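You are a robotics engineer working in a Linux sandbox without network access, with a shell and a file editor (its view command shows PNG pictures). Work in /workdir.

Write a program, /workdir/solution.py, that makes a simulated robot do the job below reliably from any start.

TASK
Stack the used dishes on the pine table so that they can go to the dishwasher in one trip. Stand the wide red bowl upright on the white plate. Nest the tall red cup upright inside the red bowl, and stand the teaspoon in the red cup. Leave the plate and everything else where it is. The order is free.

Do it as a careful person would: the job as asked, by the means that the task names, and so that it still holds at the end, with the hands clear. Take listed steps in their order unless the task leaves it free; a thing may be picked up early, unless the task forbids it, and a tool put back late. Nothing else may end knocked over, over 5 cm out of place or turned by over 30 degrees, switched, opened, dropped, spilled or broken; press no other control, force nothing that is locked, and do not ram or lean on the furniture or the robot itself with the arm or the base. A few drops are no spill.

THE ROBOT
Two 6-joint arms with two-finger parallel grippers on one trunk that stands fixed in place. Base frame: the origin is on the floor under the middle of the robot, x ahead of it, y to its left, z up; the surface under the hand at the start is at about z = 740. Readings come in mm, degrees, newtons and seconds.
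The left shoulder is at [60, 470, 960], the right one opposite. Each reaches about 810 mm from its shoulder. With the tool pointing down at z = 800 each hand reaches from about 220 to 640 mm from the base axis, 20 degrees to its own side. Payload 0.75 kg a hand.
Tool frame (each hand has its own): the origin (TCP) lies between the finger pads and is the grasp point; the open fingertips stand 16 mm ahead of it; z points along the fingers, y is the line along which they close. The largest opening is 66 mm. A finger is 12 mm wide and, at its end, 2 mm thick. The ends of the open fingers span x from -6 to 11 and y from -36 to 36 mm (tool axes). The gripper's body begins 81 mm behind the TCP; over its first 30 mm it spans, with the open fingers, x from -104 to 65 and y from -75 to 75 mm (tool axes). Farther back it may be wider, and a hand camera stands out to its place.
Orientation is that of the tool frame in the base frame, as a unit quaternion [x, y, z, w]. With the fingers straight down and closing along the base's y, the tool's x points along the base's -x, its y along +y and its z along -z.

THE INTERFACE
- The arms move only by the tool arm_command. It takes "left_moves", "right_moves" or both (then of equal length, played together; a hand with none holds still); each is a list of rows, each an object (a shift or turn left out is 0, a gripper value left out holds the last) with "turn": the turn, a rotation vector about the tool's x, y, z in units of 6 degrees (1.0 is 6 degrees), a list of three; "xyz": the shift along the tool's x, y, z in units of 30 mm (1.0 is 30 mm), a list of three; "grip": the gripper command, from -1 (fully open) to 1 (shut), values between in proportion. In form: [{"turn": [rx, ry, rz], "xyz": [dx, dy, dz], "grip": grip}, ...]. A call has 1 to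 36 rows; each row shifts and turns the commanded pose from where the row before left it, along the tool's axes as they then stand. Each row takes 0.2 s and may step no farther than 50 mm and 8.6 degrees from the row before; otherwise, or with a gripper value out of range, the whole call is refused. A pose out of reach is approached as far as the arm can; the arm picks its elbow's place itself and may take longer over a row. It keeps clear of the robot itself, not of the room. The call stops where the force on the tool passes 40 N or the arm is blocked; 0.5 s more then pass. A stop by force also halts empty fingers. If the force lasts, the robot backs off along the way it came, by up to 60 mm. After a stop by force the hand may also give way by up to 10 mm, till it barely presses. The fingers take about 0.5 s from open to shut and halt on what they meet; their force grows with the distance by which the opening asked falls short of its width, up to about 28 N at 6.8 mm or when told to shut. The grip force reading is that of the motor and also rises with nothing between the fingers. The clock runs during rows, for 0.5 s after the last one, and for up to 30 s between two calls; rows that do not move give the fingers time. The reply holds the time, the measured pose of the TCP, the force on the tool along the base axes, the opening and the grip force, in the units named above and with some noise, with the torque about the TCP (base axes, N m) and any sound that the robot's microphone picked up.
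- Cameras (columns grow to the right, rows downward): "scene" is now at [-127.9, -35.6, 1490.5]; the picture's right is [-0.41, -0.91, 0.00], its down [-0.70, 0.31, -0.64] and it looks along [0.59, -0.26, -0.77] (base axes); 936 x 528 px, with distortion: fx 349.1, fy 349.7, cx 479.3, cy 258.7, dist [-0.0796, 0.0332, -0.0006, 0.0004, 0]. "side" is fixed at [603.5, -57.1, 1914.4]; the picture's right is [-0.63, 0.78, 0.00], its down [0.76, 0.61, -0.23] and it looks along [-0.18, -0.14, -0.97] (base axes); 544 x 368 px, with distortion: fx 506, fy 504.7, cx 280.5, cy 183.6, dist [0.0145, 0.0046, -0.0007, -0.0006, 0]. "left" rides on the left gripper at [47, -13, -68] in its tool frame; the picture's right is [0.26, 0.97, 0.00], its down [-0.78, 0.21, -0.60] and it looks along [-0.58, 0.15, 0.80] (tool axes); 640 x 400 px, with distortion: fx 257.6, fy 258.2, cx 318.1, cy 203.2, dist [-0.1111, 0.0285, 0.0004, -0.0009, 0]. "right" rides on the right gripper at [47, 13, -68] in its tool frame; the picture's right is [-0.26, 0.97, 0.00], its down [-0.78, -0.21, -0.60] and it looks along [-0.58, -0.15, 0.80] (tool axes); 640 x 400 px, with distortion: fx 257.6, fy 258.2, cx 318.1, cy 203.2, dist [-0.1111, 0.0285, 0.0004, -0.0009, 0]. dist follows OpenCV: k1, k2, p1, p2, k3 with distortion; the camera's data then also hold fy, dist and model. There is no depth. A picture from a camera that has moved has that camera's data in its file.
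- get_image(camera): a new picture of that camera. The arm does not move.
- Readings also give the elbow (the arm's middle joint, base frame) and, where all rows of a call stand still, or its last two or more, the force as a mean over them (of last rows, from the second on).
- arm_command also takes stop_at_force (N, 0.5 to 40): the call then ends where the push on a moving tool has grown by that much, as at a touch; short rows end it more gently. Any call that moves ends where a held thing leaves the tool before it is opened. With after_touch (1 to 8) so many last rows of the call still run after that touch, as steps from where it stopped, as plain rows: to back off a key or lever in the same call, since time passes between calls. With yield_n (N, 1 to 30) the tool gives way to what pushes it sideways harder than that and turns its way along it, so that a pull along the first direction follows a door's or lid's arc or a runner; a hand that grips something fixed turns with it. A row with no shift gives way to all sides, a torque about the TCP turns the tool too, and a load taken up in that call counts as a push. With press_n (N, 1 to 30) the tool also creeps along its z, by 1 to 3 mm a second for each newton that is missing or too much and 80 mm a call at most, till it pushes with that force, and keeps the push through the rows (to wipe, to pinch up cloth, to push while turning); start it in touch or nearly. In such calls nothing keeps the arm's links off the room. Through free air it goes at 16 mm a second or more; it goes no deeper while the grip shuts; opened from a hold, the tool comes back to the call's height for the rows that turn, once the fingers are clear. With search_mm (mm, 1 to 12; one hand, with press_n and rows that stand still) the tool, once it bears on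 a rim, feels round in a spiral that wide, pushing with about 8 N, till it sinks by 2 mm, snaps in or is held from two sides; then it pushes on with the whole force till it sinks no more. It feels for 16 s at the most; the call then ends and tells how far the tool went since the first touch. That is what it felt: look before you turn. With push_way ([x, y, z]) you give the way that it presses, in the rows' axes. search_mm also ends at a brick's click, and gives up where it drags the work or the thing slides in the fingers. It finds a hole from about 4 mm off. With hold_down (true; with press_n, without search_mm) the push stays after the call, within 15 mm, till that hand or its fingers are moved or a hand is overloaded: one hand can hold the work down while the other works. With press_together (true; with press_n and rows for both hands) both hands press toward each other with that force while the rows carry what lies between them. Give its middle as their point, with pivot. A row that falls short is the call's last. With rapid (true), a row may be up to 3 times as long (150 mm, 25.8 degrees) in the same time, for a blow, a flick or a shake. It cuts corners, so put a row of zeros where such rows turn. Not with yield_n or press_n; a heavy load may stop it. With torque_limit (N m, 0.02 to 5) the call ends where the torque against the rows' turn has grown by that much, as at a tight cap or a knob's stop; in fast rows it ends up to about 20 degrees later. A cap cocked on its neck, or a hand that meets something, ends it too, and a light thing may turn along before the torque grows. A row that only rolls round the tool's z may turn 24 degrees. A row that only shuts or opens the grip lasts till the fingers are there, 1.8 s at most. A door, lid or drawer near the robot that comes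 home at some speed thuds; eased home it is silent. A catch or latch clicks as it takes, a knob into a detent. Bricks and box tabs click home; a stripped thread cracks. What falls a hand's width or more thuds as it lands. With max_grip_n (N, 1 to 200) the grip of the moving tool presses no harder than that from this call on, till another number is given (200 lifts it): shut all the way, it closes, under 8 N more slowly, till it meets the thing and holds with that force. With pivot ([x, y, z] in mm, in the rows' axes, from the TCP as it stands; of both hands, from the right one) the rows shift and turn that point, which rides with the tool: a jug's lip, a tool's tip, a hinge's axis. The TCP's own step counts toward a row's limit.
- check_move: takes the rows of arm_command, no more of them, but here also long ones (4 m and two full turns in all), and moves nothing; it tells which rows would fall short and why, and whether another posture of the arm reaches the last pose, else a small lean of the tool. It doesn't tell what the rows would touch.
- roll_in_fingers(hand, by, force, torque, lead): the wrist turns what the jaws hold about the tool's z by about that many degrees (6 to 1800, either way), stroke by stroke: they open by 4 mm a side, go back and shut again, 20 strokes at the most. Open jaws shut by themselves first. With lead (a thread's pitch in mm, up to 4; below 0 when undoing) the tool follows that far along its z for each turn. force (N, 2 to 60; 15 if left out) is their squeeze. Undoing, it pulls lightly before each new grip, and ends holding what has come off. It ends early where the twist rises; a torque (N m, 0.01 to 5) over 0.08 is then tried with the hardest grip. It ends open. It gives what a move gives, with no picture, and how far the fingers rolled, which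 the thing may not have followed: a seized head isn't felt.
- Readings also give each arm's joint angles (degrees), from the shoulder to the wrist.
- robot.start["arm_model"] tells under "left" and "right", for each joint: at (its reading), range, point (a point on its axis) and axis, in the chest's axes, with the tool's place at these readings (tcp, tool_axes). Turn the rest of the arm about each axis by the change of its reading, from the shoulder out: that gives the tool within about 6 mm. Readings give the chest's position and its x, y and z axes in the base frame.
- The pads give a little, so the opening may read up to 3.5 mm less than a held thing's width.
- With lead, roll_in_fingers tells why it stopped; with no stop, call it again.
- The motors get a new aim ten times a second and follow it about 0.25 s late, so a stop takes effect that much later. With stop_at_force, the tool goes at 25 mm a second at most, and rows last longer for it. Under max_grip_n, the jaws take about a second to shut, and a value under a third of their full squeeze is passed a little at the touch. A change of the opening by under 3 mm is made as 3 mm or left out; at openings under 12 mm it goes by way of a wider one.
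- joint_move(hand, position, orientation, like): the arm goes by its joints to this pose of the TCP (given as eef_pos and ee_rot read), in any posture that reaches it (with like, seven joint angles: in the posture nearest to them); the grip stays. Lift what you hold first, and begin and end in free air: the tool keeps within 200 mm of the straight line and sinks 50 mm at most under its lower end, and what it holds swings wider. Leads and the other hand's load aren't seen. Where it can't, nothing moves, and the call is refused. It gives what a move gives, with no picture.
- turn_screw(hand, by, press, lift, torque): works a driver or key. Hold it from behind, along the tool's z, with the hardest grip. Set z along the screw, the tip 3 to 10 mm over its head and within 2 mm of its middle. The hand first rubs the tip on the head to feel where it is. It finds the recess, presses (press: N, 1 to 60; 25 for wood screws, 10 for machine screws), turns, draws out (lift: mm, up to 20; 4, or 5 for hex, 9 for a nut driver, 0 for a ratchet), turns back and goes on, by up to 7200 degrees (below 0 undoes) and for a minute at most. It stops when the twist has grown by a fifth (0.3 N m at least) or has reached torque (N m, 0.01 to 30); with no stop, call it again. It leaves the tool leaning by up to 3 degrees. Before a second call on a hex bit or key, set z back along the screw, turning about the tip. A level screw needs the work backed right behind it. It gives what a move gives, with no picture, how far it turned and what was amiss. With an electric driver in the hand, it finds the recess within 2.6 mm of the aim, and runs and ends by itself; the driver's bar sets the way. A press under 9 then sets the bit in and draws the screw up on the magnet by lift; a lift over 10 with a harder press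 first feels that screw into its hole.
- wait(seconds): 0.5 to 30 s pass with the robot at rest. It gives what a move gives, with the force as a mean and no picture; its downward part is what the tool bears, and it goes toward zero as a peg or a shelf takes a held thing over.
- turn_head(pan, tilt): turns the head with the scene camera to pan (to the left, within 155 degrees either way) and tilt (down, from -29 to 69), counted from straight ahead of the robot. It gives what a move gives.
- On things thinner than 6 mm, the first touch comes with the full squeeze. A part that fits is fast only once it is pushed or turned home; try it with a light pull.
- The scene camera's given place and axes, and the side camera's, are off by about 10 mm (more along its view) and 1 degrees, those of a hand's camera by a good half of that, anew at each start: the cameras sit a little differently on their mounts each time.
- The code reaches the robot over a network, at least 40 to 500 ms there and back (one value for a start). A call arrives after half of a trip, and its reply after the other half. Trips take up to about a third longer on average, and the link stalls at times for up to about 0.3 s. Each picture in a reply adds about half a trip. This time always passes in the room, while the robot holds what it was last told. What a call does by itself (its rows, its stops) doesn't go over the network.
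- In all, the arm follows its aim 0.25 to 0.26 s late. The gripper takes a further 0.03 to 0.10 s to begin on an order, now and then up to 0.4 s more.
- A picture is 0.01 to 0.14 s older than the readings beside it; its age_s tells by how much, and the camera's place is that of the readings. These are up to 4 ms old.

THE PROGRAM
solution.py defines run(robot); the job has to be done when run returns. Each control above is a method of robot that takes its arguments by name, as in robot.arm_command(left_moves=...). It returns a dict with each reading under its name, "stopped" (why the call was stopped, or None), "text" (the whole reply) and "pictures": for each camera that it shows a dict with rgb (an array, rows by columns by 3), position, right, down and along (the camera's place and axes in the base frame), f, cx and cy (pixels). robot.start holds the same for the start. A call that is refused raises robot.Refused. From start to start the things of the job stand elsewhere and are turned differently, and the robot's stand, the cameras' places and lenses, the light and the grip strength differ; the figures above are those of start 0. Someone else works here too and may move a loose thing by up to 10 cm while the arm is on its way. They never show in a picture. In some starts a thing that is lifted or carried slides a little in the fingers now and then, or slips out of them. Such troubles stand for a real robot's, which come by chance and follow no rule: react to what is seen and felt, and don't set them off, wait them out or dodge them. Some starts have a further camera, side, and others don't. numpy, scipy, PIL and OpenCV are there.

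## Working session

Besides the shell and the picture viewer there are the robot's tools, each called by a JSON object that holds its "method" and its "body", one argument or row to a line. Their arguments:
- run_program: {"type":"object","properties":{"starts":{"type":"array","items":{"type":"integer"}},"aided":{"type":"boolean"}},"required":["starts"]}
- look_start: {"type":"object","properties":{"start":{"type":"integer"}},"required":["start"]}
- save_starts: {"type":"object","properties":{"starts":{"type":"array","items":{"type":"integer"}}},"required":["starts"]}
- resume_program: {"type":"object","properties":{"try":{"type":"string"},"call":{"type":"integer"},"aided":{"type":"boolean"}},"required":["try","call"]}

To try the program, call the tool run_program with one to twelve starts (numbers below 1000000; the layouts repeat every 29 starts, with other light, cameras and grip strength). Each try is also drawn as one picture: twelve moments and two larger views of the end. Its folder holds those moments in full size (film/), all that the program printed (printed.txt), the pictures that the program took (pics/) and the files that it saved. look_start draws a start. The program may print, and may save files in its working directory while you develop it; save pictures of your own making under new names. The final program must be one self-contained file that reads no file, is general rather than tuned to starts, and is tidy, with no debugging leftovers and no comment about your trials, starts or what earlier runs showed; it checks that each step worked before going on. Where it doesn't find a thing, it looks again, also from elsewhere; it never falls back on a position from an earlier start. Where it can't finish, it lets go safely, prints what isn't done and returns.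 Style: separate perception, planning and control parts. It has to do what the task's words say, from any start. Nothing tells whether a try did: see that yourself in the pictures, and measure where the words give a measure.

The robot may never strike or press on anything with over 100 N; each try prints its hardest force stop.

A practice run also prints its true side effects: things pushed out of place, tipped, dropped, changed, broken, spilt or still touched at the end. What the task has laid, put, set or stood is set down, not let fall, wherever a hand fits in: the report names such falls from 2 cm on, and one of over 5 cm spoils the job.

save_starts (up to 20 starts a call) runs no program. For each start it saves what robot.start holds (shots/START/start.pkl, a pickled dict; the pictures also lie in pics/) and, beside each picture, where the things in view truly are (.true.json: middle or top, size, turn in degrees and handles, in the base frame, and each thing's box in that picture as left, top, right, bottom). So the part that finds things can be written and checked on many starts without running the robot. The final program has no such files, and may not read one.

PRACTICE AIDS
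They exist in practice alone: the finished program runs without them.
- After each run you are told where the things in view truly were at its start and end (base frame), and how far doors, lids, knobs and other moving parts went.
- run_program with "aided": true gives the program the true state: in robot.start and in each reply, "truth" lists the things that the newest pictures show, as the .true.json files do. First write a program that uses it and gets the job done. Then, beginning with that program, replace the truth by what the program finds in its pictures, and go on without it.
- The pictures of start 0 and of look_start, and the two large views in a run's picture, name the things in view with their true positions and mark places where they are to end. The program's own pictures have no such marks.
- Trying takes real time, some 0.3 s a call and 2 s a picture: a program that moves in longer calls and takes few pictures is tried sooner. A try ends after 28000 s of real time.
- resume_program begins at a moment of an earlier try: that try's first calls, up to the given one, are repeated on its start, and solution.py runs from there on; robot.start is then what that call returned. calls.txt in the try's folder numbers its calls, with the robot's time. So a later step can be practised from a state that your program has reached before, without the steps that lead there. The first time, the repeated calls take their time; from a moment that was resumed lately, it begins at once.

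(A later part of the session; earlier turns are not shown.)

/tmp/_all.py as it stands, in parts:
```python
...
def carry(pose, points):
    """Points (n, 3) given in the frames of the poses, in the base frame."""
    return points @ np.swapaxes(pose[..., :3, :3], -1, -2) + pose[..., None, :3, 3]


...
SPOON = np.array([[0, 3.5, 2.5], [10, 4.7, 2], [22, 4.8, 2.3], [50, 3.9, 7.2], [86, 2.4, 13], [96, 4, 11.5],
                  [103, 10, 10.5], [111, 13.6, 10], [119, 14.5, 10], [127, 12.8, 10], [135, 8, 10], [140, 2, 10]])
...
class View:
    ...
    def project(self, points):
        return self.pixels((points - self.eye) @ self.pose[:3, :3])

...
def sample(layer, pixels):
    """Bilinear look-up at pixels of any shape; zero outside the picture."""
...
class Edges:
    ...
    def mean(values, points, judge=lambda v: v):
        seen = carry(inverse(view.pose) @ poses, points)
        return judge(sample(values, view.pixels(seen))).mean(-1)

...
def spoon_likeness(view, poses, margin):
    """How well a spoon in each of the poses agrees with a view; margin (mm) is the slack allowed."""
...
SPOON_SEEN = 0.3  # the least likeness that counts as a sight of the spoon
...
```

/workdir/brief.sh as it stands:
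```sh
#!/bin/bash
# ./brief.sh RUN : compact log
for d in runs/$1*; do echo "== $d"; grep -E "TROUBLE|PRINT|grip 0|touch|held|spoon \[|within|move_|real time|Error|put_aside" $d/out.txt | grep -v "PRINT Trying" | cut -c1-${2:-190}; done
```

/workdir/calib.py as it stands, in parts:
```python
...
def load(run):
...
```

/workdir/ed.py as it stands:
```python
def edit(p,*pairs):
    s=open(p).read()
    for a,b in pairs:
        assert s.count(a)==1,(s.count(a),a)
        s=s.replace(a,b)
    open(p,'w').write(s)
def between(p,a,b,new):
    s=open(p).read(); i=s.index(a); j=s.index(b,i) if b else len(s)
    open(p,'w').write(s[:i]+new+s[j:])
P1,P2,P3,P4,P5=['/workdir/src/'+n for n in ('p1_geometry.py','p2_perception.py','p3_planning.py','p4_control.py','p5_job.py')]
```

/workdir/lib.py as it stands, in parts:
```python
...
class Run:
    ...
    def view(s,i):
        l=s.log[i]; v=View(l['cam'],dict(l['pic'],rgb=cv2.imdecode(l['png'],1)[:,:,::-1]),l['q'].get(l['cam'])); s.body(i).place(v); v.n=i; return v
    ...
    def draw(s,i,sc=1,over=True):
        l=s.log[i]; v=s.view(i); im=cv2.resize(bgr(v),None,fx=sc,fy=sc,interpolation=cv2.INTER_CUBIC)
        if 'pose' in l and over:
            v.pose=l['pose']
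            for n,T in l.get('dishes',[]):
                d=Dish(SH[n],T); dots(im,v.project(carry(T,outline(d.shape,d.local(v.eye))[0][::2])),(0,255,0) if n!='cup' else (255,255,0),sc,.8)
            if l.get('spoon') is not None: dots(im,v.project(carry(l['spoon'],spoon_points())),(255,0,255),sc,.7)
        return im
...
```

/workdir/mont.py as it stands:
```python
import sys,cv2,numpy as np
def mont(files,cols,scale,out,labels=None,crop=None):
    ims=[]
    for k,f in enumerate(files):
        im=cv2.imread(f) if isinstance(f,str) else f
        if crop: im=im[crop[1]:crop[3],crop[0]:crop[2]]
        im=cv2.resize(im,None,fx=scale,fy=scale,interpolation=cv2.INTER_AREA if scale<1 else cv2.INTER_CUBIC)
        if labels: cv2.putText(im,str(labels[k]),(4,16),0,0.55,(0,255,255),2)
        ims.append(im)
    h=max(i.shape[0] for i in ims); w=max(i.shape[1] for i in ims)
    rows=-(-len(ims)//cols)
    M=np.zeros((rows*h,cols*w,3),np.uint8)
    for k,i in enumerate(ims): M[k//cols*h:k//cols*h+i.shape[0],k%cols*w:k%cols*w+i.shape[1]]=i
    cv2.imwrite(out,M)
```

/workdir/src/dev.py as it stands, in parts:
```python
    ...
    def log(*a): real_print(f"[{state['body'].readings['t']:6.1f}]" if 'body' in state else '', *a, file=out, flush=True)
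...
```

{"method": "run_program", "body": {
  "starts": [58,59,60,61,63,71,74,78,81,86,62,64]
}}

```text
start 58: the program ran to its end; ended at 729 s after 368 calls; force stops 0; side effects: none; picture: runs/018_start58/film.png
truly, at the start (base frame, mm): red bowl middle [544.0, -100.0, 785.0], turned -105.0 degrees; side plate middle [333.0, -312.0, 750.0], turned -75.0 degrees; red cup middle [590.0, -322.0, 813.0], turned -136.0 degrees; teaspoon middle [269.0, -46.0, 747.0], turned -169.0 degrees
truly, at the end (base frame, mm): red bowl middle [331.0, -311.0, 791.0], turned -59.0 degrees; side plate middle [333.0, -312.0, 750.0], turned -75.0 degrees; red cup middle [331.0, -311.0, 840.0], turned -150.0 degrees; teaspoon middle [370.0, -70.0, 747.0], turned 118.0 degrees
Trying again: the spoon is not where it was
Trying again: the spoon is not where it was
Trying again: the spoon is not where it was
Trying again: the spoon is not where it was
Trying again: the spoon is not where it was
Trying again: the spoon is not where it was
Trying again: the spoon is not where it was
Trying again: the spoon is not where it was
Trying again: the spoon is not where it was
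Trying again: no hand can take the spoon
Trying again: the spoon is not where it was
Trying again: the spoon is not where it was
Trying again: the spoon is not where it was
Trying again: no hand can take the spoon
Trying again: the spoon is not where it was
Not done: standing the spoon in the cup.

start 59: the program ran to its end; ended at 301 s after 185 calls; force stops 0; side effects: table spoon is still touched; picture: runs/018_start59/film.png
truly, at the start (base frame, mm): red bowl middle [632.0, 217.0, 785.0], turned -43.0 degrees; side plate middle [328.0, 75.0, 750.0], turned 107.0 degrees; red cup middle [478.0, -157.0, 813.0], turned -155.0 degrees; teaspoon middle [297.0, 295.0, 747.0], turned 36.0 degrees
truly, at the end (base frame, mm): red bowl middle [332.0, 70.0, 791.0], turned -99.0 degrees; side plate middle [328.0, 75.0, 750.0], turned 107.0 degrees; red cup middle [332.0, 70.0, 840.0], turned -163.0 degrees; teaspoon middle [328.0, 60.0, 1013.0], turned -108.0 degrees
CRASH  try: _run(robot)
         ~~~~^^^^^^^
  File "solution.py", line 1883, in run
    Job(robot).work()
    ~~~~~~~~~~~~~~~^^
  File "solution.py", line 1900, in g
    r = f(*a, **k)
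  File "solution.py", line 1498, in work
    self.move_spoon()
    ~~~~~~~~~~~~~~~^^
  File "solution.py", line 1900, in g
    r = f(*a, **k)
  File "solution.py", line 1793, in move_spoon
    self.stand_spoon(plan.goal)
    ~~~~~~~~~~~~~~~~^^^^^^^^^^^
  File "solution.py", line 1900, in g
    r = f(*a, **k)
  File "solution.py", line 1861, in stand_spoon
    grip, goal = self.spoon_landing()
                 ~~~~~~~~~~~~~~~~~~^^
  File "solution.py", line 1900, in g
    r = f(*a, **k)
  File "solution.py", line 1850, in spoon_landing
    for grip in [seen] * (score > SPOON_SEEN) + [self.load.grip]:
                ~~~~~~~^~~~~~~~~~~~~~~~~~~~~~
TypeError: can't multiply sequence by non-int of type 'numpy.bool'

start 60: the program ran to its end; ended at 246 s after 164 calls; force stops 0; side effects: table spoon is still touched; table spoon does not stay where it was left; picture: runs/018_start60/film.png
truly, at the start (base frame, mm): red bowl middle [587.0, -100.0, 785.0], turned -85.0 degrees; side plate middle [320.0, -115.0, 750.0], turned 180.0 degrees; red cup middle [499.0, -239.0, 813.0], turned 36.0 degrees; teaspoon middle [277.0, 72.0, 747.0], turned 88.0 degrees
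truly, at the end (base frame, mm): red bowl middle [321.0, -111.0, 791.0], turned -136.0 degrees; side plate middle [320.0, -115.0, 750.0], turned 180.0 degrees; red cup middle [320.0, -111.0, 839.0], turned 38.0 degrees; teaspoon middle [318.0, -114.0, 1021.0], turned 62.0 degrees
CRASH  try: _run(robot)
         ~~~~^^^^^^^
  File "solution.py", line 1883, in run
    Job(robot).work()
    ~~~~~~~~~~~~~~~^^
  File "solution.py", line 1900, in g
    r = f(*a, **k)
  File "solution.py", line 1498, in work
    self.move_spoon()
    ~~~~~~~~~~~~~~~^^
  File "solution.py", line 1900, in g
    r = f(*a, **k)
  File "solution.py", line 1793, in move_spoon
    self.stand_spoon(plan.goal)
    ~~~~~~~~~~~~~~~~^^^^^^^^^^^
  File "solution.py", line 1900, in g
    r = f(*a, **k)
  File "solution.py", line 1861, in stand_spoon
    grip, goal = self.spoon_landing()
                 ~~~~~~~~~~~~~~~~~~^^
  File "solution.py", line 1900, in g
    r = f(*a, **k)
  File "solution.py", line 1850, in spoon_landing
    for grip in [seen] * (score > SPOON_SEEN) + [self.load.grip]:
                ~~~~~~~^~~~~~~~~~~~~~~~~~~~~~
TypeError: can't multiply sequence by non-int of type 'numpy.bool'

start 61: the program ran to its end; ended at 626 s after 375 calls; force stops 0; side effects: table spoon is still touched; picture: runs/018_start61/film.png
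truly, at the start (base frame, mm): red bowl middle [587.0, 52.0, 785.0], turned 122.0 degrees; side plate middle [287.0, 4.0, 750.0], turned -162.0 degrees; red cup middle [497.0, -200.0, 813.0], turned 109.0 degrees; teaspoon middle [319.0, 227.0, 747.0], turned -10.0 degrees
truly, at the end (base frame, mm): red bowl middle [290.0, 1.0, 791.0], turned 62.0 degrees; side plate middle [287.0, 4.0, 750.0], turned -162.0 degrees; red cup middle [290.0, 2.0, 839.0], turned 107.0 degrees; teaspoon middle [312.0, 8.0, 1007.0], turned 17.0 degrees
Trying again: the spoon is not where it was
Trying again: the spoon is not where it was
Trying again: the spoon is not where it was
Trying again: the spoon is not where it was
Trying again: no hand can take the spoon
Trying again: the spoon is not where it was
Trying again: the left arm stopped: stopped in row 5 (left hand): the held thing left the tool; the commanded pose is now the measured one
Trying again: the left arm stopped: stopped in row 5 (left hand): the held thing left the tool; the commanded pose is now the measured one
Trying again: the left arm stopped: stopped in row 5 (left hand): the held thing left the tool; the commanded pose is now the measured one
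Trying again: the left hand holds nothing
Trying again: the left arm stopped: stopped in row 3 (left hand): the held thing left the tool; the commanded pose is now the measured one
Trying again: the left arm stopped: stopped in row 5 (left hand): the held thing left the tool; the commanded pose is now the measured one
CRASH  try: _run(robot)
         ~~~~^^^^^^^
  File "solution.py", line 1883, in run
    Job(robot).work()
    ~~~~~~~~~~~~~~~^^
  File "solution.py", line 1900, in g
    r = f(*a, **k)
  File "solution.py", line 1498, in work
    self.move_spoon()
    ~~~~~~~~~~~~~~~^^
  File "solution.py", line 1900, in g
    r = f(*a, **k)
  File "solution.py", line 1793, in move_spoon
    self.stand_spoon(plan.goal)
    ~~~~~~~~~~~~~~~~^^^^^^^^^^^
  File "solution.py", line 1900, in g
    r = f(*a, **k)
  File "solution.py", line 1861, in stand_spoon
    grip, goal = self.spoon_landing()
                 ~~~~~~~~~~~~~~~~~~^^
  File "solution.py", line 1900, in g
    r = f(*a, **k)
  File "solution.py", line 1850, in spoon_landing
    for grip in [seen] * (score > SPOON_SEEN) + [self.load.grip]:
                ~~~~~~~^~~~~~~~~~~~~~~~~~~~~~
TypeError: can't multiply sequence by non-int of type 'numpy.bool'

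start 63: the program ran to its end; ended at 180 s after 135 calls; force stops 0; side effects: table spoon is still touched; table spoon does not stay where it was left; picture: runs/018_start63/film.png
truly, at the start (base frame, mm): red bowl middle [531.0, -80.0, 785.0], turned 25.0 degrees; side plate middle [317.0, -145.0, 750.0], turned -86.0 degrees; red cup middle [481.0, -330.0, 813.0], turned -36.0 degrees; teaspoon middle [484.0, 187.0, 747.0], turned 12.0 degrees
truly, at the end (base frame, mm): red bowl middle [318.0, -144.0, 791.0], turned 67.0 degrees; side plate middle [317.0, -145.0, 750.0], turned -86.0 degrees; red cup middle [318.0, -144.0, 840.0], turned -39.0 degrees; teaspoon middle [317.0, -151.0, 1035.0], turned -83.0 degrees
CRASH  try: _run(robot)
         ~~~~^^^^^^^
  File "solution.py", line 1883, in run
    Job(robot).work()
    ~~~~~~~~~~~~~~~^^
  File "solution.py", line 1900, in g
    r = f(*a, **k)
  File "solution.py", line 1498, in work
    self.move_spoon()
    ~~~~~~~~~~~~~~~^^
  File "solution.py", line 1900, in g
    r = f(*a, **k)
  File "solution.py", line 1793, in move_spoon
    self.stand_spoon(plan.goal)
    ~~~~~~~~~~~~~~~~^^^^^^^^^^^
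  File "solution.py", line 1900, in g
    r = f(*a, **k)
  File "solution.py", line 1861, in stand_spoon
    grip, goal = self.spoon_landing()
                 ~~~~~~~~~~~~~~~~~~^^
  File "solution.py", line 1900, in g
    r = f(*a, **k)
  File "solution.py", line 1850, in spoon_landing
    for grip in [seen] * (score > SPOON_SEEN) + [self.load.grip]:
                ~~~~~~~^~~~~~~~~~~~~~~~~~~~~~
TypeError: can't multiply sequence by non-int of type 'numpy.bool'

start 71: the program ran to its end; ended at 169 s after 148 calls; force stops 0; side effects: table spoon is still touched; picture: runs/018_start71/film.png
truly, at the start (base frame, mm): red bowl middle [663.0, -194.0, 785.0], turned -97.0 degrees; side plate middle [473.0, 6.0, 750.0], turned 85.0 degrees; red cup middle [354.0, -186.0, 813.0], turned -115.0 degrees; teaspoon middle [588.0, 218.0, 747.0], turned -54.0 degrees
truly, at the end (base frame, mm): red bowl middle [474.0, 4.0, 791.0], turned -89.0 degrees; side plate middle [473.0, 6.0, 750.0], turned 85.0 degrees; red cup middle [474.0, 4.0, 840.0], turned -118.0 degrees; teaspoon middle [483.0, 0.0, 1006.0], turned 34.0 degrees; sponge middle [859.0, -67.0, 756.0]
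CRASH  try: _run(robot)
         ~~~~^^^^^^^
  File "solution.py", line 1883, in run
    Job(robot).work()
    ~~~~~~~~~~~~~~~^^
  File "solution.py", line 1900, in g
    r = f(*a, **k)
  File "solution.py", line 1498, in work
    self.move_spoon()
    ~~~~~~~~~~~~~~~^^
  File "solution.py", line 1900, in g
    r = f(*a, **k)
  File "solution.py", line 1793, in move_spoon
    self.stand_spoon(plan.goal)
    ~~~~~~~~~~~~~~~~^^^^^^^^^^^
  File "solution.py", line 1900, in g
    r = f(*a, **k)
  File "solution.py", line 1861, in stand_spoon
    grip, goal = self.spoon_landing()
                 ~~~~~~~~~~~~~~~~~~^^
  File "solution.py", line 1900, in g
    r = f(*a, **k)
  File "solution.py", line 1850, in spoon_landing
    for grip in [seen] * (score > SPOON_SEEN) + [self.load.grip]:
                ~~~~~~~^~~~~~~~~~~~~~~~~~~~~~
TypeError: can't multiply sequence by non-int of type 'numpy.bool'

start 74: the program ran to its end; ended at 296 s after 199 calls; force stops 0; side effects: table spoon is still touched; picture: runs/018_start74/film.png
truly, at the start (base frame, mm): red bowl middle [566.0, 231.0, 785.0], turned -179.0 degrees; side plate middle [390.0, 18.0, 750.0], turned -92.0 degrees; red cup middle [587.0, -166.0, 813.0], turned 78.0 degrees; teaspoon middle [424.0, 257.0, 747.0], turned -79.0 degrees
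truly, at the end (base frame, mm): red bowl middle [393.0, 15.0, 791.0], turned 167.0 degrees; side plate middle [390.0, 18.0, 750.0], turned -92.0 degrees; red cup middle [393.0, 15.0, 839.0], turned 70.0 degrees; teaspoon middle [400.0, -1.0, 1005.0], turned -63.0 degrees
Trying again: the left arm stopped: stopped in row 11 (left hand): the held thing left the tool; the commanded pose is now the measured one
Trying again: the left arm stopped: stopped in row 20 (left hand): the held thing left the tool; the commanded pose is now the measured one
CRASH  try: _run(robot)
         ~~~~^^^^^^^
  File "solution.py", line 1883, in run
    Job(robot).work()
    ~~~~~~~~~~~~~~~^^
  File "solution.py", line 1900, in g
    r = f(*a, **k)
  File "solution.py", line 1498, in work
    self.move_spoon()
    ~~~~~~~~~~~~~~~^^
  File "solution.py", line 1900, in g
    r = f(*a, **k)
  File "solution.py", line 1793, in move_spoon
    self.stand_spoon(plan.goal)
    ~~~~~~~~~~~~~~~~^^^^^^^^^^^
  File "solution.py", line 1900, in g
    r = f(*a, **k)
  File "solution.py", line 1861, in stand_spoon
    grip, goal = self.spoon_landing()
                 ~~~~~~~~~~~~~~~~~~^^
  File "solution.py", line 1900, in g
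    r = f(*a, **k)
  File "solution.py", line 1850, in spoon_landing
    for grip in [seen] * (score > SPOON_SEEN) + [self.load.grip]:
                ~~~~~~~^~~~~~~~~~~~~~~~~~~~~~
TypeError: can't multiply sequence by non-int of type 'numpy.bool'

start 78: the program ran to its end; ended at 292 s after 212 calls; force stops 0; side effects: table spoon is still touched; picture: runs/018_start78/film.png
truly, at the start (base frame, mm): red bowl middle [571.0, 42.0, 785.0], turned -9.0 degrees; side plate middle [370.0, 48.0, 750.0], turned 180.0 degrees; red cup middle [497.0, -130.0, 813.0], turned -37.0 degrees; teaspoon middle [294.0, 286.0, 747.0], turned 110.0 degrees
truly, at the end (base frame, mm): red bowl middle [369.0, 44.0, 791.0], turned -7.0 degrees; side plate middle [370.0, 48.0, 750.0], turned 180.0 degrees; red cup middle [368.0, 43.0, 839.0], turned -41.0 degrees; teaspoon middle [363.0, 41.0, 1028.0], turned -148.0 degrees
Trying again: the bowl has moved
Trying again: the bowl is not in sight
CRASH  try: _run(robot)
         ~~~~^^^^^^^
  File "solution.py", line 1883, in run
    Job(robot).work()
    ~~~~~~~~~~~~~~~^^
  File "solution.py", line 1900, in g
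    r = f(*a, **k)
  File "solution.py", line 1498, in work
    self.move_spoon()
    ~~~~~~~~~~~~~~~^^
  File "solution.py", line 1900, in g
    r = f(*a, **k)
  File "solution.py", line 1793, in move_spoon
    self.stand_spoon(plan.goal)
    ~~~~~~~~~~~~~~~~^^^^^^^^^^^
  File "solution.py", line 1900, in g
    r = f(*a, **k)
  File "solution.py", line 1861, in stand_spoon
    grip, goal = self.spoon_landing()
                 ~~~~~~~~~~~~~~~~~~^^
  File "solution.py", line 1900, in g
    r = f(*a, **k)
  File "solution.py", line 1850, in spoon_landing
    for grip in [seen] * (score > SPOON_SEEN) + [self.load.grip]:
                ~~~~~~~^~~~~~~~~~~~~~~~~~~~~~
TypeError: can't multiply sequence by non-int of type 'numpy.bool'

start 81: the program ran to its end; ended at 178 s after 126 calls; force stops 0; side effects: table spoon is still touched; picture: runs/018_start81/film.png
truly, at the start (base frame, mm): red bowl middle [682.0, 143.0, 785.0], turned 12.0 degrees; side plate middle [328.0, 15.0, 750.0], turned -80.0 degrees; red cup middle [526.0, -266.0, 813.0], turned 61.0 degrees; teaspoon middle [385.0, 245.0, 747.0], turned -103.0 degrees
truly, at the end (base frame, mm): red bowl middle [330.0, 10.0, 791.0], turned -5.0 degrees; side plate middle [328.0, 15.0, 750.0], turned -80.0 degrees; red cup middle [330.0, 10.0, 840.0], turned 59.0 degrees; teaspoon middle [340.0, 9.0, 1011.0], turned 72.0 degrees
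CRASH  try: _run(robot)
         ~~~~^^^^^^^
  File "solution.py", line 1883, in run
    Job(robot).work()
    ~~~~~~~~~~~~~~~^^
  File "solution.py", line 1900, in g
    r = f(*a, **k)
  File "solution.py", line 1498, in work
    self.move_spoon()
    ~~~~~~~~~~~~~~~^^
  File "solution.py", line 1900, in g
    r = f(*a, **k)
  File "solution.py", line 1793, in move_spoon
    self.stand_spoon(plan.goal)
    ~~~~~~~~~~~~~~~~^^^^^^^^^^^
  File "solution.py", line 1900, in g
    r = f(*a, **k)
  File "solution.py", line 1861, in stand_spoon
    grip, goal = self.spoon_landing()
                 ~~~~~~~~~~~~~~~~~~^^
  File "solution.py", line 1900, in g
    r = f(*a, **k)
  File "solution.py", line 1850, in spoon_landing
    for grip in [seen] * (score > SPOON_SEEN) + [self.load.grip]:
                ~~~~~~~^~~~~~~~~~~~~~~~~~~~~~
TypeError: can't multiply sequence by non-int of type 'numpy.bool'

start 86: the program ran to its end; ended at 191 s after 149 calls; force stops 0; side effects: table spoon is still touched; picture: runs/018_start86/film.png
truly, at the start (base frame, mm): red bowl middle [617.0, 172.0, 785.0], turned -137.0 degrees; side plate middle [312.0, 38.0, 750.0], turned 88.0 degrees; red cup middle [541.0, -93.0, 813.0], turned -37.0 degrees; teaspoon middle [272.0, 359.0, 747.0], turned -88.0 degrees
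truly, at the end (base frame, mm): red bowl middle [313.0, 37.0, 791.0], turned 165.0 degrees; side plate middle [312.0, 38.0, 750.0], turned 88.0 degrees; red cup middle [313.0, 37.0, 839.0], turned -46.0 degrees; teaspoon middle [309.0, 32.0, 999.0], turned -162.0 degrees
CRASH  try: _run(robot)
         ~~~~^^^^^^^
  File "solution.py", line 1883, in run
    Job(robot).work()
    ~~~~~~~~~~~~~~~^^
  File "solution.py", line 1900, in g
    r = f(*a, **k)
  File "solution.py", line 1498, in work
    self.move_spoon()
    ~~~~~~~~~~~~~~~^^
  File "solution.py", line 1900, in g
    r = f(*a, **k)
  File "solution.py", line 1793, in move_spoon
    self.stand_spoon(plan.goal)
    ~~~~~~~~~~~~~~~~^^^^^^^^^^^
  File "solution.py", line 1900, in g
    r = f(*a, **k)
  File "solution.py", line 1861, in stand_spoon
    grip, goal = self.spoon_landing()
                 ~~~~~~~~~~~~~~~~~~^^
  File "solution.py", line 1900, in g
    r = f(*a, **k)
  File "solution.py", line 1850, in spoon_landing
    for grip in [seen] * (score > SPOON_SEEN) + [self.load.grip]:
                ~~~~~~~^~~~~~~~~~~~~~~~~~~~~~
TypeError: can't multiply sequence by non-int of type 'numpy.bool'

start 62: the program ran to its end; ended at 260 s after 173 calls; force stops 0; side effects: table spoon is still touched; table spoon does not stay where it was left; picture: runs/018_start62/film.png
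truly, at the start (base frame, mm): red bowl middle [489.0, 107.0, 785.0], turned 139.0 degrees; side plate middle [331.0, -159.0, 750.0], turned 99.0 degrees; red cup middle [629.0, -206.0, 813.0], turned 81.0 degrees; teaspoon middle [325.0, 164.0, 747.0], turned 133.0 degrees
truly, at the end (base frame, mm): red bowl middle [333.0, -157.0, 791.0], turned 157.0 degrees; side plate middle [331.0, -159.0, 750.0], turned 99.0 degrees; red cup middle [333.0, -157.0, 839.0], turned 76.0 degrees; teaspoon middle [340.0, -161.0, 1014.0], turned -10.0 degrees
Trying again: the bowl has moved
CRASH  try: _run(robot)
         ~~~~^^^^^^^
  File "solution.py", line 1883, in run
    Job(robot).work()
    ~~~~~~~~~~~~~~~^^
  File "solution.py", line 1900, in g
    r = f(*a, **k)
  File "solution.py", line 1498, in work
    self.move_spoon()
    ~~~~~~~~~~~~~~~^^
  File "solution.py", line 1900, in g
    r = f(*a, **k)
  File "solution.py", line 1793, in move_spoon
    self.stand_spoon(plan.goal)
    ~~~~~~~~~~~~~~~~^^^^^^^^^^^
  File "solution.py", line 1900, in g
    r = f(*a, **k)
  File "solution.py", line 1861, in stand_spoon
    grip, goal = self.spoon_landing()
                 ~~~~~~~~~~~~~~~~~~^^
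  File "solution.py", line 1900, in g
    r = f(*a, **k)
  File "solution.py", line 1850, in spoon_landing
    for grip in [seen] * (score > SPOON_SEEN) + [self.load.grip]:
                ~~~~~~~^~~~~~~~~~~~~~~~~~~~~~
TypeError: can't multiply sequence by non-int of type 'numpy.bool'

start 64: the program ran to its end; ended at 324 s after 271 calls; force stops 0; side effects: table spoon is still touched; picture: runs/018_start64/film.png
truly, at the start (base frame, mm): red bowl middle [540.0, 51.0, 785.0], turned -143.0 degrees; side plate middle [288.0, -202.0, 750.0], turned 105.0 degrees; red cup middle [485.0, -192.0, 813.0], turned -59.0 degrees; teaspoon middle [276.0, 181.0, 747.0], turned -159.0 degrees
truly, at the end (base frame, mm): red bowl middle [286.0, -202.0, 791.0], turned 173.0 degrees; side plate middle [288.0, -202.0, 750.0], turned 105.0 degrees; red cup middle [286.0, -203.0, 840.0], turned -60.0 degrees; teaspoon middle [294.0, -207.0, 1014.0], turned -38.0 degrees
Trying again: the plate is not in sight
Trying again: the plate is not in sight
CRASH  try: _run(robot)
         ~~~~^^^^^^^
  File "solution.py", line 1883, in run
    Job(robot).work()
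    ~~~~~~~~~~~~~~~^^
  File "solution.py", line 1900, in g
    r = f(*a, **k)
  File "solution.py", line 1498, in work
    self.move_spoon()
    ~~~~~~~~~~~~~~~^^
  File "solution.py", line 1900, in g
    r = f(*a, **k)
  File "solution.py", line 1793, in move_spoon
    self.stand_spoon(plan.goal)
    ~~~~~~~~~~~~~~~~^^^^^^^^^^^
  File "solution.py", line 1900, in g
    r = f(*a, **k)
  File "solution.py", line 1861, in stand_spoon
    grip, goal = self.spoon_landing()
                 ~~~~~~~~~~~~~~~~~~^^
  File "solution.py", line 1900, in g
    r = f(*a, **k)
  File "solution.py", line 1850, in spoon_landing
    for grip in [seen] * (score > SPOON_SEEN) + [self.load.grip]:
                ~~~~~~~^~~~~~~~~~~~~~~~~~~~~~
TypeError: can't multiply sequence by non-int of type 'numpy.bool'
```

```bash
cd /workdir && python3 - <<'E'
from ed import *
edit(P5,("for grip in [seen] * (score > SPOON_SEEN) + [self.load.grip]:","for grip in (seen if score > SPOON_SEEN else self.load.grip, self.load.grip):"))
E
./brief.sh 018_start58 170 | head -60; ./brief.sh 018_start61 190
```

```text
== runs/018_start58
[  33.9] move_dish bowl
[  54.6]    right grip 0 -> 3.4 27.7 [ 527.4 -156.9  818. ] F [-12.8, -8.0, 3.2]
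[  77.5]    touch [ 358.4 -359.4  826.7] [2.3, -1.1, 6.1] tips 810.6
[  91.0] move_dish cup
[ 109.8]    right grip 0 -> 3.4 28.4 [ 556.8 -304.5  873.6] F [4.5, 2.2, 7.5]
[ 153.8]    spoon ['s45', 'l46', 'r47'] 0.88 [264.9 -48.1 747. ] yaw -169 z 742
[ 153.8] move_spoon
[ 165.2]    spoon ['r48'] 0.26 [262.4 -48.1 747. ] yaw -170 z 742
[ 165.2] TROUBLE the spoon is not where it was
[ 170.0]    spoon ['s49', 'l50', 'r51'] 0.65 [ 642.6 -815.8  747. ] yaw 122 z 742
[ 170.0] move_spoon
[ 181.5]    spoon ['r52'] 0.05 [ 646.1 -834.8  747. ] yaw 117 z 742
[ 181.5] TROUBLE the spoon is not where it was
[ 186.7]    spoon ['s53', 'l54', 'r55'] 0.65 [265.4 -48.  747. ] yaw -170 z 742
[ 186.7] move_spoon
[ 197.4]    spoon ['r56'] 0.58 [271.4 -47.5 747. ] yaw -169 z 742
[ 201.6]    spoon ['r57'] 0.49 [268.9 -48.  747. ] yaw -170 z 742
[ 208.1]    touch [272.9 -48.3 754.6] [-3.9, -7.8, 13.0] tips 738.6
[ 210.5]    right grip 0 -> 5.1 28.2 [272.8 -49.  754.6] F [-0.8, -1.3, 5.6]
[ 222.1]    touch [373.  -85.1 755.5] [-1.8, -3.8, 13.6] tips 739.5
[ 232.4]    spoon ['s58', 'l59', 'r60'] 1.21 [369.3 -80.8 747. ] yaw 119 z 742
[ 232.4] move_spoon
[ 241.8]    spoon ['r61'] 0.31 [372.3 -81.8 747. ] yaw 119 z 742
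[ 246.2]    spoon ['r62'] 0.18 [374.3 -90.8 747. ] yaw 123 z 742
[ 246.2] TROUBLE the spoon is not where it was
[ 255.1]    spoon ['s63', 'l64', 'r65'] 0.87 [369.5 -81.6 747. ] yaw 119 z 742
[ 255.1] move_spoon
[ 264.7]    spoon ['r66'] 0.32 [373.  -83.1 747. ] yaw 119 z 742
[ 269.0]    spoon ['r67'] 0.17 [375.5 -92.1 747. ] yaw 123 z 742
[ 269.0] TROUBLE the spoon is not where it was
[ 277.6]    spoon ['s68', 'l69', 'r70'] 0.76 [367.3 -73.7 747. ] yaw -62 z 742
[ 277.6] move_spoon
[ 289.2]    spoon ['r71'] 0.37 [372.3 -85.2 747. ] yaw -66 z 742
[ 294.8]    spoon ['r72'] 0.29 [375.3 -88.7 747. ] yaw -58 z 742
[ 294.8] TROUBLE the spoon is not where it was
[ 301.7]    spoon ['s73', 'l74', 'r75'] 0.73 [318.4  -3.3 747. ] yaw -52 z 742
[ 301.7] move_spoon
[ 312.4]    spoon ['r76'] 0.12 [310.9  -5.3 747. ] yaw -42 z 742
[ 312.4] TROUBLE the spoon is not where it was
[ 317.1]    spoon ['s77', 'l78', 'r79'] 0.58 [369.4 -80.9 747. ] yaw 119 z 742
[ 327.3]    within ['r81'] 0.0 off axis 7
[ 336.4]    spoon ['s77', 'l78', 'r79', 'l82'] 0.60 [461.5 424.4 747. ] yaw -95 z 742
[ 336.4] move_spoon
[ 343.1]    spoon ['l83'] 0.08 [445.  414.4 747. ] yaw -114 z 742
[ 343.1] TROUBLE the spoon is not where it was
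[ 346.5]    spoon ['s84', 'l85', 'r86'] 0.61 [369.9 -81.9 747. ] yaw 120 z 742
[ 346.5] move_spoon
[ 356.1]    spoon ['r87'] 0.29 [371.9 -80.9 747. ] yaw 119 z 742
[ 356.1] TROUBLE the spoon is not where it was
[ 363.4]    spoon ['s88', 'l89', 'r90'] 0.55 [ 664.8 -810.7  747. ] yaw 141 z 742
[ 373.6]    within ['r92'] 0.0 off axis 3
[ 382.7]    spoon ['s88', 'l89', 'r90', 'l93'] 0.55 [ 664.8 -810.7  747. ] yaw 141 z 742
[ 392.5]    spoon ['s88', 'l89', 'r90', 'l93', 'r94'] 0.73 [367.5 -75.1 747. ] yaw -62 z 742
[ 392.5] move_spoon
[ 401.8]    spoon ['r95'] 0.41 [377.  -93.6 747. ] yaw -67 z 742
[ 406.0]    spoon ['r96'] 0.38 [374.5 -88.1 747. ] yaw -69 z 742
[ 412.1]    touch [371.2 -86.4 758.4] [-7.2, -9.9, 11.9] tips 738.8
[ 414.7]    right grip 0 -> 1.9 27.6 [370.8 -86.  758.6] F [-2.2, -4.0, 2.5]
[ 424.0]    touch [ 448.4 -120.1  758.8] [-2.7, -3.8, 12.0] tips 742.7
== runs/018_start61
[  29.9] move_dish bowl
[  48.8]    left grip 0 -> 1.9 32.4 [544.   95.1 817.5] F [-12.1, 8.0, 0.8]
[  68.1]    touch [300.1  56.7 824.3] [1.0, -0.4, 8.9] tips 808.4
[  81.5] move_dish cup
[  97.8]    right grip 0 -> 2.9 33.1 [ 457.9 -204.5  875.9] F [2.9, 0.9, 7.6]
[ 130.4]    spoon ['s45', 'l46', 'r47'] 1.09 [313.1 229.  747. ] yaw -10 z 742
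[ 130.4] move_spoon
[ 139.5]    spoon ['l48'] 0.14 [299.1 216.5 747. ] yaw -27 z 742
[ 139.5] TROUBLE the spoon is not where it was
[ 142.9]    spoon ['s49', 'l50', 'r51'] 0.86 [260.6 184.4 747. ] yaw -12 z 742
[ 142.9] move_spoon
[ 152.6]    spoon ['l52'] 0.22 [264.6 184.4 747. ] yaw -12 z 742
[ 152.6] TROUBLE the spoon is not where it was
[ 156.8]    spoon ['s53', 'l54', 'r55'] 0.64 [261. 184. 747.] yaw -11 z 742
[ 156.8] move_spoon
[ 166.9]    spoon ['l56'] 0.21 [264.5 184.5 747. ] yaw -12 z 742
[ 166.9] TROUBLE the spoon is not where it was
[ 171.1]    spoon ['s57', 'l58', 'r59'] 0.56 [264.2 184.7 747. ] yaw 164 z 742
[ 182.5]    within ['l61'] 0.0 off axis 8
[ 191.3]    within ['r63'] 0.0 off axis 9
[ 199.5]    spoon ['s57', 'l58', 'r59', 'l64'] 0.70 [358.2 163.2 747. ] yaw 167 z 742
[ 199.5] move_spoon
[ 207.4]    spoon ['l65'] 0.22 [356.7 146.2 747. ] yaw 147 z 742
[ 207.4] TROUBLE the spoon is not where it was
[ 211.1]    spoon ['s66', 'l67', 'r68'] 0.58 [263.4 184.6 747. ] yaw 164 z 742
[ 222.4]    within ['l70'] 0.0 off axis 9
[ 231.0]    within ['r72'] 0.0 off axis 9
[ 239.2]    spoon ['s66', 'l67', 'r68', 'l73'] 0.63 [824.3 190.7 747. ] yaw 152 z 742
[ 239.2] move_spoon
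[ 239.2] TROUBLE no hand can take the spoon
[ 239.2]    spoon ['s74', 'l75', 'r76'] 0.58 [264.2 184.7 747. ] yaw 164 z 742
[ 255.6]    within ['l78'] 0.0 off axis 8
[ 264.8]    within ['r80'] 0.0 off axis 9
[ 273.4]    spoon ['s74', 'l75', 'r76', 'l81'] 0.86 [264.2 185.  747. ] yaw 165 z 742
[ 273.4] move_spoon
[ 280.5]    spoon ['l82'] 0.28 [269.7 185.5 747. ] yaw 177 z 742
[ 280.5] TROUBLE the spoon is not where it was
[ 286.8]    spoon ['s83', 'l84', 'r85'] 0.45 [670.3 267.8 747. ] yaw -154 z 742
[ 298.3]    within ['l87'] 0.0 off axis 9
[ 306.9]    within ['r89'] 0.0 off axis 9
[ 315.4]    spoon ['s83', 'l84', 'r85', 'l90'] 0.69 [261.1 185.4 747. ] yaw -12 z 742
[ 315.4] move_spoon
[ 323.4]    spoon ['l91'] 0.72 [263.6 184.9 747. ] yaw -12 z 742
[ 327.2]    spoon ['l92'] 0.66 [261.6 185.4 747. ] yaw -12 z 742
[ 332.6]    touch [272.9 182.6 759.4] [-0.6, 2.7, 12.3] tips 742.2
[ 334.8]    left grip 0 -> 4.8 33.0 [272.4 183.2 759.8] F [4.4, -3.7, 1.0]
[ 345.0]    touch [420.9 200.7 758.5] [-9.9, 5.1, 10.0] tips 742.9
[ 354.6]    spoon ['s93', 'l94', 'r95'] 0.86 [408.1 199.5 747. ] yaw 1 z 742
[ 354.6] move_spoon
[ 364.5]    spoon ['l96'] 0.65 [415.1 199.  747. ] yaw 1 z 742
[ 368.3]    spoon ['l97'] 0.54 [415.1 199.  747. ] yaw 1 z 742
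[ 372.8]    touch [355.8 198.2 760.1] [-7.0, 7.8, 8.6] tips 742.0
[ 375.0]    left grip 0 -> 7.7 32.9 [355.  199.3 760.6] F [0.4, 0.6, 0.7]
[ 377.3] TROUBLE the left arm stopped: stopped in row 5 (left hand): the held thing left the tool; the commanded pose is now the measured one
[ 387.4]    spoon ['s98', 'l99', 'r100'] 1.26 [401.8 211.  747. ] yaw -9 z 742
[ 387.4] move_spoon
[ 397.3]    spoon ['l101'] 0.71 [405.3 209.5 747. ] yaw -9 z 742
[ 401.1]    spoon ['l102'] 0.64 [407.3 209.5 747. ] yaw -8 z 742
[ 405.7]    touch [348.4 218.3 760.3] [-6.6, 6.5, 8.9] tips 742.2
[ 407.9]    left grip 0 -> 1.9 32.3 [348.2 219.9 761.1] F [-0.2, -1.9, -0.3]
[ 410.0] TROUBLE the left arm stopped: stopped in row 5 (left hand): the held thing left the tool; the commanded pose is now the measured one
[ 420.8]    spoon ['s103', 'l104', 'r105'] 0.95 [399.  228.5 747. ] yaw 2 z 742
[ 420.8] move_spoon
[ 430.3]    spoon ['l106'] 0.66 [404. 227. 747.] yaw 2 z 742
[ 433.2]    spoon ['l107'] 0.57 [404.5 227.5 747. ] yaw 2 z 742
[ 437.8]    touch [343.4 225.8 760.5] [-7.8, 8.2, 13.0] tips 742.3
[ 440.1]    left grip 0 -> 7.4 32.9 [343.5 226.7 760.5] F [-3.4, 2.7, -0.7]
[ 442.3] TROUBLE the left arm stopped: stopped in row 5 (left hand): the held thing left the tool; the commanded pose is now the measured one
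[ 452.4]    spoon ['s108', 'l109', 'r110'] 0.77 [390.5 270.5 747. ] yaw 174 z 742
[ 452.4] move_spoon
[ 461.6]    spoon ['l111'] 0.31 [389. 270. 747.] yaw 174 z 742
[ 465.4]    spoon ['l112'] 0.30 [389.5 269.5 747. ] yaw 174 z 742
[ 469.9]    touch [444.3 263.2 763.6] [-12.6, 6.2, 9.6] tips 745.3
[ 472.4]    left grip 0 -> 22.7 31.3 [444.4 262.8 766.4] F [-1.9, -0.8, 8.2]
[ 472.4] TROUBLE the left hand holds nothing
[ 474.3] TROUBLE the left arm stopped: stopped in row 3 (left hand): the held thing left the tool; the commanded pose is now the measured one
[ 483.5]    spoon ['s113', 'l114', 'r115'] 0.80 [389.5 280.  747. ] yaw 165 z 742
[ 483.5] move_spoon
[ 492.3]    spoon ['l116'] 0.34 [386.5 278.5 747. ] yaw 172 z 742
[ 496.1]    spoon ['l117'] 0.38 [389.5 277.5 747. ] yaw 172 z 742
[ 500.6]    touch [386.5 274.7 761.4] [-11.4, 8.5, 11.7] tips 741.7
[ 502.7]    left grip 0 -> 5.4 32.9 [385.7 275.2 761.7] F [-2.1, 3.4, -0.3]
[ 512.4]    touch [288.9 198.1 762.8] [-2.5, 5.6, 7.1] tips 744.5
[ 523.1]    spoon ['s118', 'l119', 'r120'] 0.79 [290.3 204.9 747. ] yaw 45 z 742
[ 523.1] move_spoon
[ 533.4]    spoon ['l121'] 0.56 [287.3 201.4 747. ] yaw 40 z 742
[ 537.1]    spoon ['l122'] 0.57 [285.8 199.9 747. ] yaw 40 z 742
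[ 541.6]    touch [290.  203.7 757.7] [-1.0, 2.7, 13.1] tips 741.6
[ 544.2]    left grip 0 -> 5.4 32.9 [288.6 205.7 758.3] F [0.2, 1.7, 0.1]
[ 546.6] TROUBLE the left arm stopped: stopped in row 5 (left hand): the held thing left the tool; the commanded pose is now the measured one
[ 554.0]    spoon ['s123', 'l124', 'r125'] 0.77 [282.1 207.1 747. ] yaw 45 z 742
[ 554.0] move_spoon
[ 564.1]    spoon ['l126'] 0.55 [277.1 201.6 747. ] yaw 40 z 742
[ 567.9]    spoon ['l127'] 0.59 [276.1 200.6 747. ] yaw 40 z 742
[ 572.4]    touch [279.7 204.7 758.2] [-4.4, 6.4, 14.4] tips 742.2
[ 574.5]    left grip 0 -> 5.4 32.8 [279.  205.9 758.3] F [0.9, 0.2, -0.2]
[ 585.2]    touch [415.1 199.8 757.1] [-5.0, 3.2, 13.2] tips 741.1
[ 595.1]    spoon ['s128', 'l129', 'r130'] 0.91 [361.9 198.  747. ] yaw 180 z 742
[ 595.1] move_spoon
[ 604.6]    spoon ['l131'] 0.52 [357.9 199.5 747. ] yaw -180 z 742
[ 610.1]    spoon ['l132'] 0.55 [357.4 199.5 747. ] yaw -180 z 742
[ 614.6]    touch [416.4 199.8 759.6] [-5.6, 4.1, 10.7] tips 741.2
[ 616.8]    left grip 0 -> 8.0 33.0 [415.6 200.6 759.1] F [-14.6, 8.3, 3.7]
[ 625.4]    held ['s133', 'r135'] 0.38 [ 303.    10.4 1010. ] yaw 19 z 942 change [-0.2 16.  -1.5] hold [15.9  0.5  3.2]
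    self.move_spoon()
  File "solution.py", line 1793, in move_spoon
TypeError: can't multiply sequence by non-int of type 'numpy.bool'
[ 625.4] real time 2138 pictures 136
```

```bash
cd /workdir && ./brief.sh 018_start74 190;  ./brief.sh 018_start64 190; ./brief.sh 018_start78 190
```

```text
== runs/018_start74
[  32.5] move_dish bowl
[  53.9]    left grip 0 -> 2.0 29.6 [515.9 211.9 817.5] F [-2.6, 0.9, 0.9]
[  75.4]    touch [338.9   8.5 825.7] [-0.6, -0.9, 7.0] tips 809.9
[  90.7] move_dish cup
[ 110.0]    right grip 0 -> 5.0 32.8 [ 609.2 -194.6  876.8] F [-19.0, -10.4, 1.3]
[ 152.3]    spoon ['s45', 'l46', 'r47'] 0.93 [426. 256. 747.] yaw -78 z 742
[ 152.3] move_spoon
[ 161.2]    spoon ['l48'] 0.70 [425.  255.5 747. ] yaw -80 z 742
[ 165.3]    spoon ['l49'] 0.67 [426.  254.5 747. ] yaw -80 z 742
[ 171.3]    touch [414.9 311.6 758.6] [-5.0, 5.4, 14.7] tips 740.6
[ 173.6]    left grip 0 -> 8.0 32.8 [412.8 311.  758.8] F [-1.5, -0.1, 4.3]
[ 178.7] TROUBLE the left arm stopped: stopped in row 11 (left hand): the held thing left the tool; the commanded pose is now the measured one
[ 188.0]    spoon ['s50', 'l51', 'r52'] 1.01 [397.4 236.4 747. ] yaw -106 z 742
[ 188.0] move_spoon
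[ 196.7]    spoon ['l53'] 0.55 [396.9 236.9 747. ] yaw -106 z 742
[ 199.8]    spoon ['l54'] 0.59 [396.9 235.9 747. ] yaw -106 z 742
[ 205.0]    touch [411.5 292.8 759.1] [-11.0, 2.5, 13.1] tips 741.0
[ 207.3]    left grip 0 -> 7.4 32.9 [411.8 293.4 759.1] F [7.2, 0.3, 1.2]
[ 214.4] TROUBLE the left arm stopped: stopped in row 20 (left hand): the held thing left the tool; the commanded pose is now the measured one
[ 223.7]    spoon ['s55', 'l56', 'r57'] 0.87 [487.2 199.3 747. ] yaw 40 z 742
[ 223.7] move_spoon
[ 231.5]    spoon ['l58'] 0.42 [487.7 199.3 747. ] yaw 39 z 742
[ 235.6]    spoon ['l59'] 0.33 [487.7 199.3 747. ] yaw 38 z 742
[ 240.6]    touch [486.3 197.8 756.7] [-0.4, 1.7, 10.8] tips 740.6
[ 242.9]    left grip 0 -> 4.8 33.0 [485.5 199.  757.1] F [-3.7, 3.2, 2.4]
[ 252.3]    touch [488.  198.9 756.6] [-3.7, 1.4, 13.7] tips 740.6
[ 261.4]    spoon ['s60', 'l61', 'r62'] 0.81 [488.5 198.5 747. ] yaw 0 z 742
[ 261.4] move_spoon
[ 270.6]    spoon ['l63'] 0.62 [487.  198.5 747. ] yaw 0 z 742
[ 274.7]    spoon ['l64'] 0.54 [489. 198. 747.] yaw 0 z 742
[ 280.6]    touch [428.5 196.9 759.3] [-9.8, 7.7, 9.5] tips 741.3
[ 282.9]    left grip 0 -> 7.6 33.3 [428.  197.7 759.1] F [0.5, -4.6, -0.3]
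[ 294.8]    held ['s65', 'r67'] 0.44 [ 401.2    0.3 1011. ] yaw -80 z 941 change [89.9  2.4 -4.7] hold [14.7  1.1  2.2]
    self.move_spoon()
  File "solution.py", line 1793, in move_spoon
TypeError: can't multiply sequence by non-int of type 'numpy.bool'
[ 294.8] real time 1091 pictures 68
== runs/018_start64
[  27.5] move_dish bowl
[  42.5]    left grip 0 -> 1.8 32.3 [526.  106.1 819. ] F [-9.8, 7.3, 3.3]
[  65.5]    touch [ 271.1 -148.   828.3] [2.7, -6.2, 4.2] tips 812.7
[  68.9]    touch [ 271.4 -150.2  822. ] [0.3, -0.8, 8.7] tips 806.5
[  82.4] move_dish bowl
[ 101.5]    right grip 0 -> 1.8 32.5 [ 259.  -109.8  825.3] F [1.0, 4.7, 3.4]
[ 104.4] TROUBLE the plate is not in sight
[ 104.4] put_aside
[ 122.4]    touch [ 347.2 -308.5  822. ] [-1.7, -0.6, 5.0] tips 806.3
[ 133.6] move_dish bowl
[ 150.4]    right grip 0 -> 1.8 33.0 [ 349.7 -308.6  819.2] F [-1.8, 0.5, 4.8]
[ 163.7] TROUBLE the plate is not in sight
[ 163.7] put_aside
[ 182.1]    touch [ 352.1 -306.5  819.7] [-2.0, -0.7, 4.9] tips 803.9
[ 192.9] move_dish bowl
[ 211.6]    right grip 0 -> 1.8 33.1 [ 407.  -403.9  818.4] F [-6.2, -1.0, 3.9]
[ 228.6]    touch [ 330.  -239.8  826.4] [2.4, 0.0, 5.6] tips 810.5
[ 244.8] move_dish cup
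[ 260.2]    right grip 0 -> 3.5 33.3 [ 509.7 -215.6  874.5] F [-0.7, 0.8, 5.9]
[ 290.3]    spoon ['s111', 'l112', 'r113'] 0.93 [276.4 183.5 747. ] yaw -158 z 742
[ 290.3] move_spoon
[ 297.2]    spoon ['l114'] 0.58 [278.9 183.5 747. ] yaw -159 z 742
[ 300.7]    spoon ['l115'] 0.57 [278.4 183.5 747. ] yaw -159 z 742
[ 305.1]    touch [333.  204.8 759.2] [-6.9, 6.8, 12.3] tips 740.9
[ 307.1]    left grip 0 -> 8.0 32.9 [332.7 205.2 759.3] F [-6.3, 3.9, 2.7]
[ 323.7]    held ['s116', 'r118'] 0.55 [ 289.2 -197.6 1013.3] yaw -140 z 943 change [-0.  -0.5  5. ] hold [16.8  1.2 -2. ]
    self.move_spoon()
  File "solution.py", line 1793, in move_spoon
TypeError: can't multiply sequence by non-int of type 'numpy.bool'
[ 323.7] real time 1235 pictures 119
== runs/018_start78
[  32.0] move_dish bowl
[  40.5] TROUBLE the bowl has moved
[  48.1] move_dish bowl
[  67.1]    left grip 0 -> 1.9 31.2 [566.7   9.1 819.3] F [-11.7, 11.0, 1.8]
[  92.6]    touch [328.5  83.1 825.1] [-0.3, -0.2, 10.0] tips 809.4
[ 106.4] move_dish cup
[ 131.2]    right grip 0 -> 6.1 30.9 [ 492.1 -167.3  870.2] F [0.0, -1.9, -2.2]
[ 150.0] TROUBLE the bowl is not in sight
[ 150.0] put_aside
[ 173.7]    touch [ 407.6 -149.5  870.2] [0.0, 3.0, 9.8] tips 854.8
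[ 184.7] move_dish cup
[ 203.3]    right grip 0 -> 3.2 31.2 [ 376.9 -121.8  874.1] F [0.2, 0.4, 3.7]
[ 246.8]    spoon ['s78', 'l79', 'r80'] 1.15 [294.8 281.8 747. ] yaw 110 z 742
[ 246.8] move_spoon
[ 257.7]    spoon ['l81'] 0.53 [292.8 285.3 747. ] yaw 110 z 742
[ 261.6]    spoon ['l82'] 0.38 [290.3 289.8 747. ] yaw 111 z 742
[ 266.5]    touch [312.3 238.1 759.8] [-3.0, 2.3, 11.7] tips 741.5
[ 268.8]    left grip 0 -> 8.0 30.8 [312.2 238.8 760.2] F [-0.6, -1.5, 1.4]
[ 290.8]    held ['s83', 'r85'] 0.44 [ 363.6   43.3 1025.5] yaw 71 z 956 change [179.7  -0.   10.2] hold [19.  -0.   6.8]
    self.move_spoon()
  File "solution.py", line 1793, in move_spoon
TypeError: can't multiply sequence by non-int of type 'numpy.bool'
[ 290.8] real time 1034 pictures 86
```

```bash
cd /workdir && cat > t23.py <<'E'
from lib import *
ims=[];lab=[]
for n,idx in (('018_start58',(48,61,62,56)),('018_start61',(52,56,91,96))):
    r=Run(n)
    for i in idx:
        v=r.view(i); P=r.log[i]['spoon']; v.pose=r.log[i]['pose']
        fl=[sample(v.maps["wood"], v.project(carry(P, SPOON * [1, sign, 0] + 12 * sign * Y))).mean(-1) for sign in (-1,1)]
        ims.append(r.draw(i)); lab.append(f"{n[4:]} {i} raw {spoon_likeness(v,P,1.0):.2f} flanks {fl[0]:.2f} {fl[1]:.2f}")
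mont(ims,2,1,'v/a.png',lab)
E
python3 t23.py
```

```text
(no output)
```

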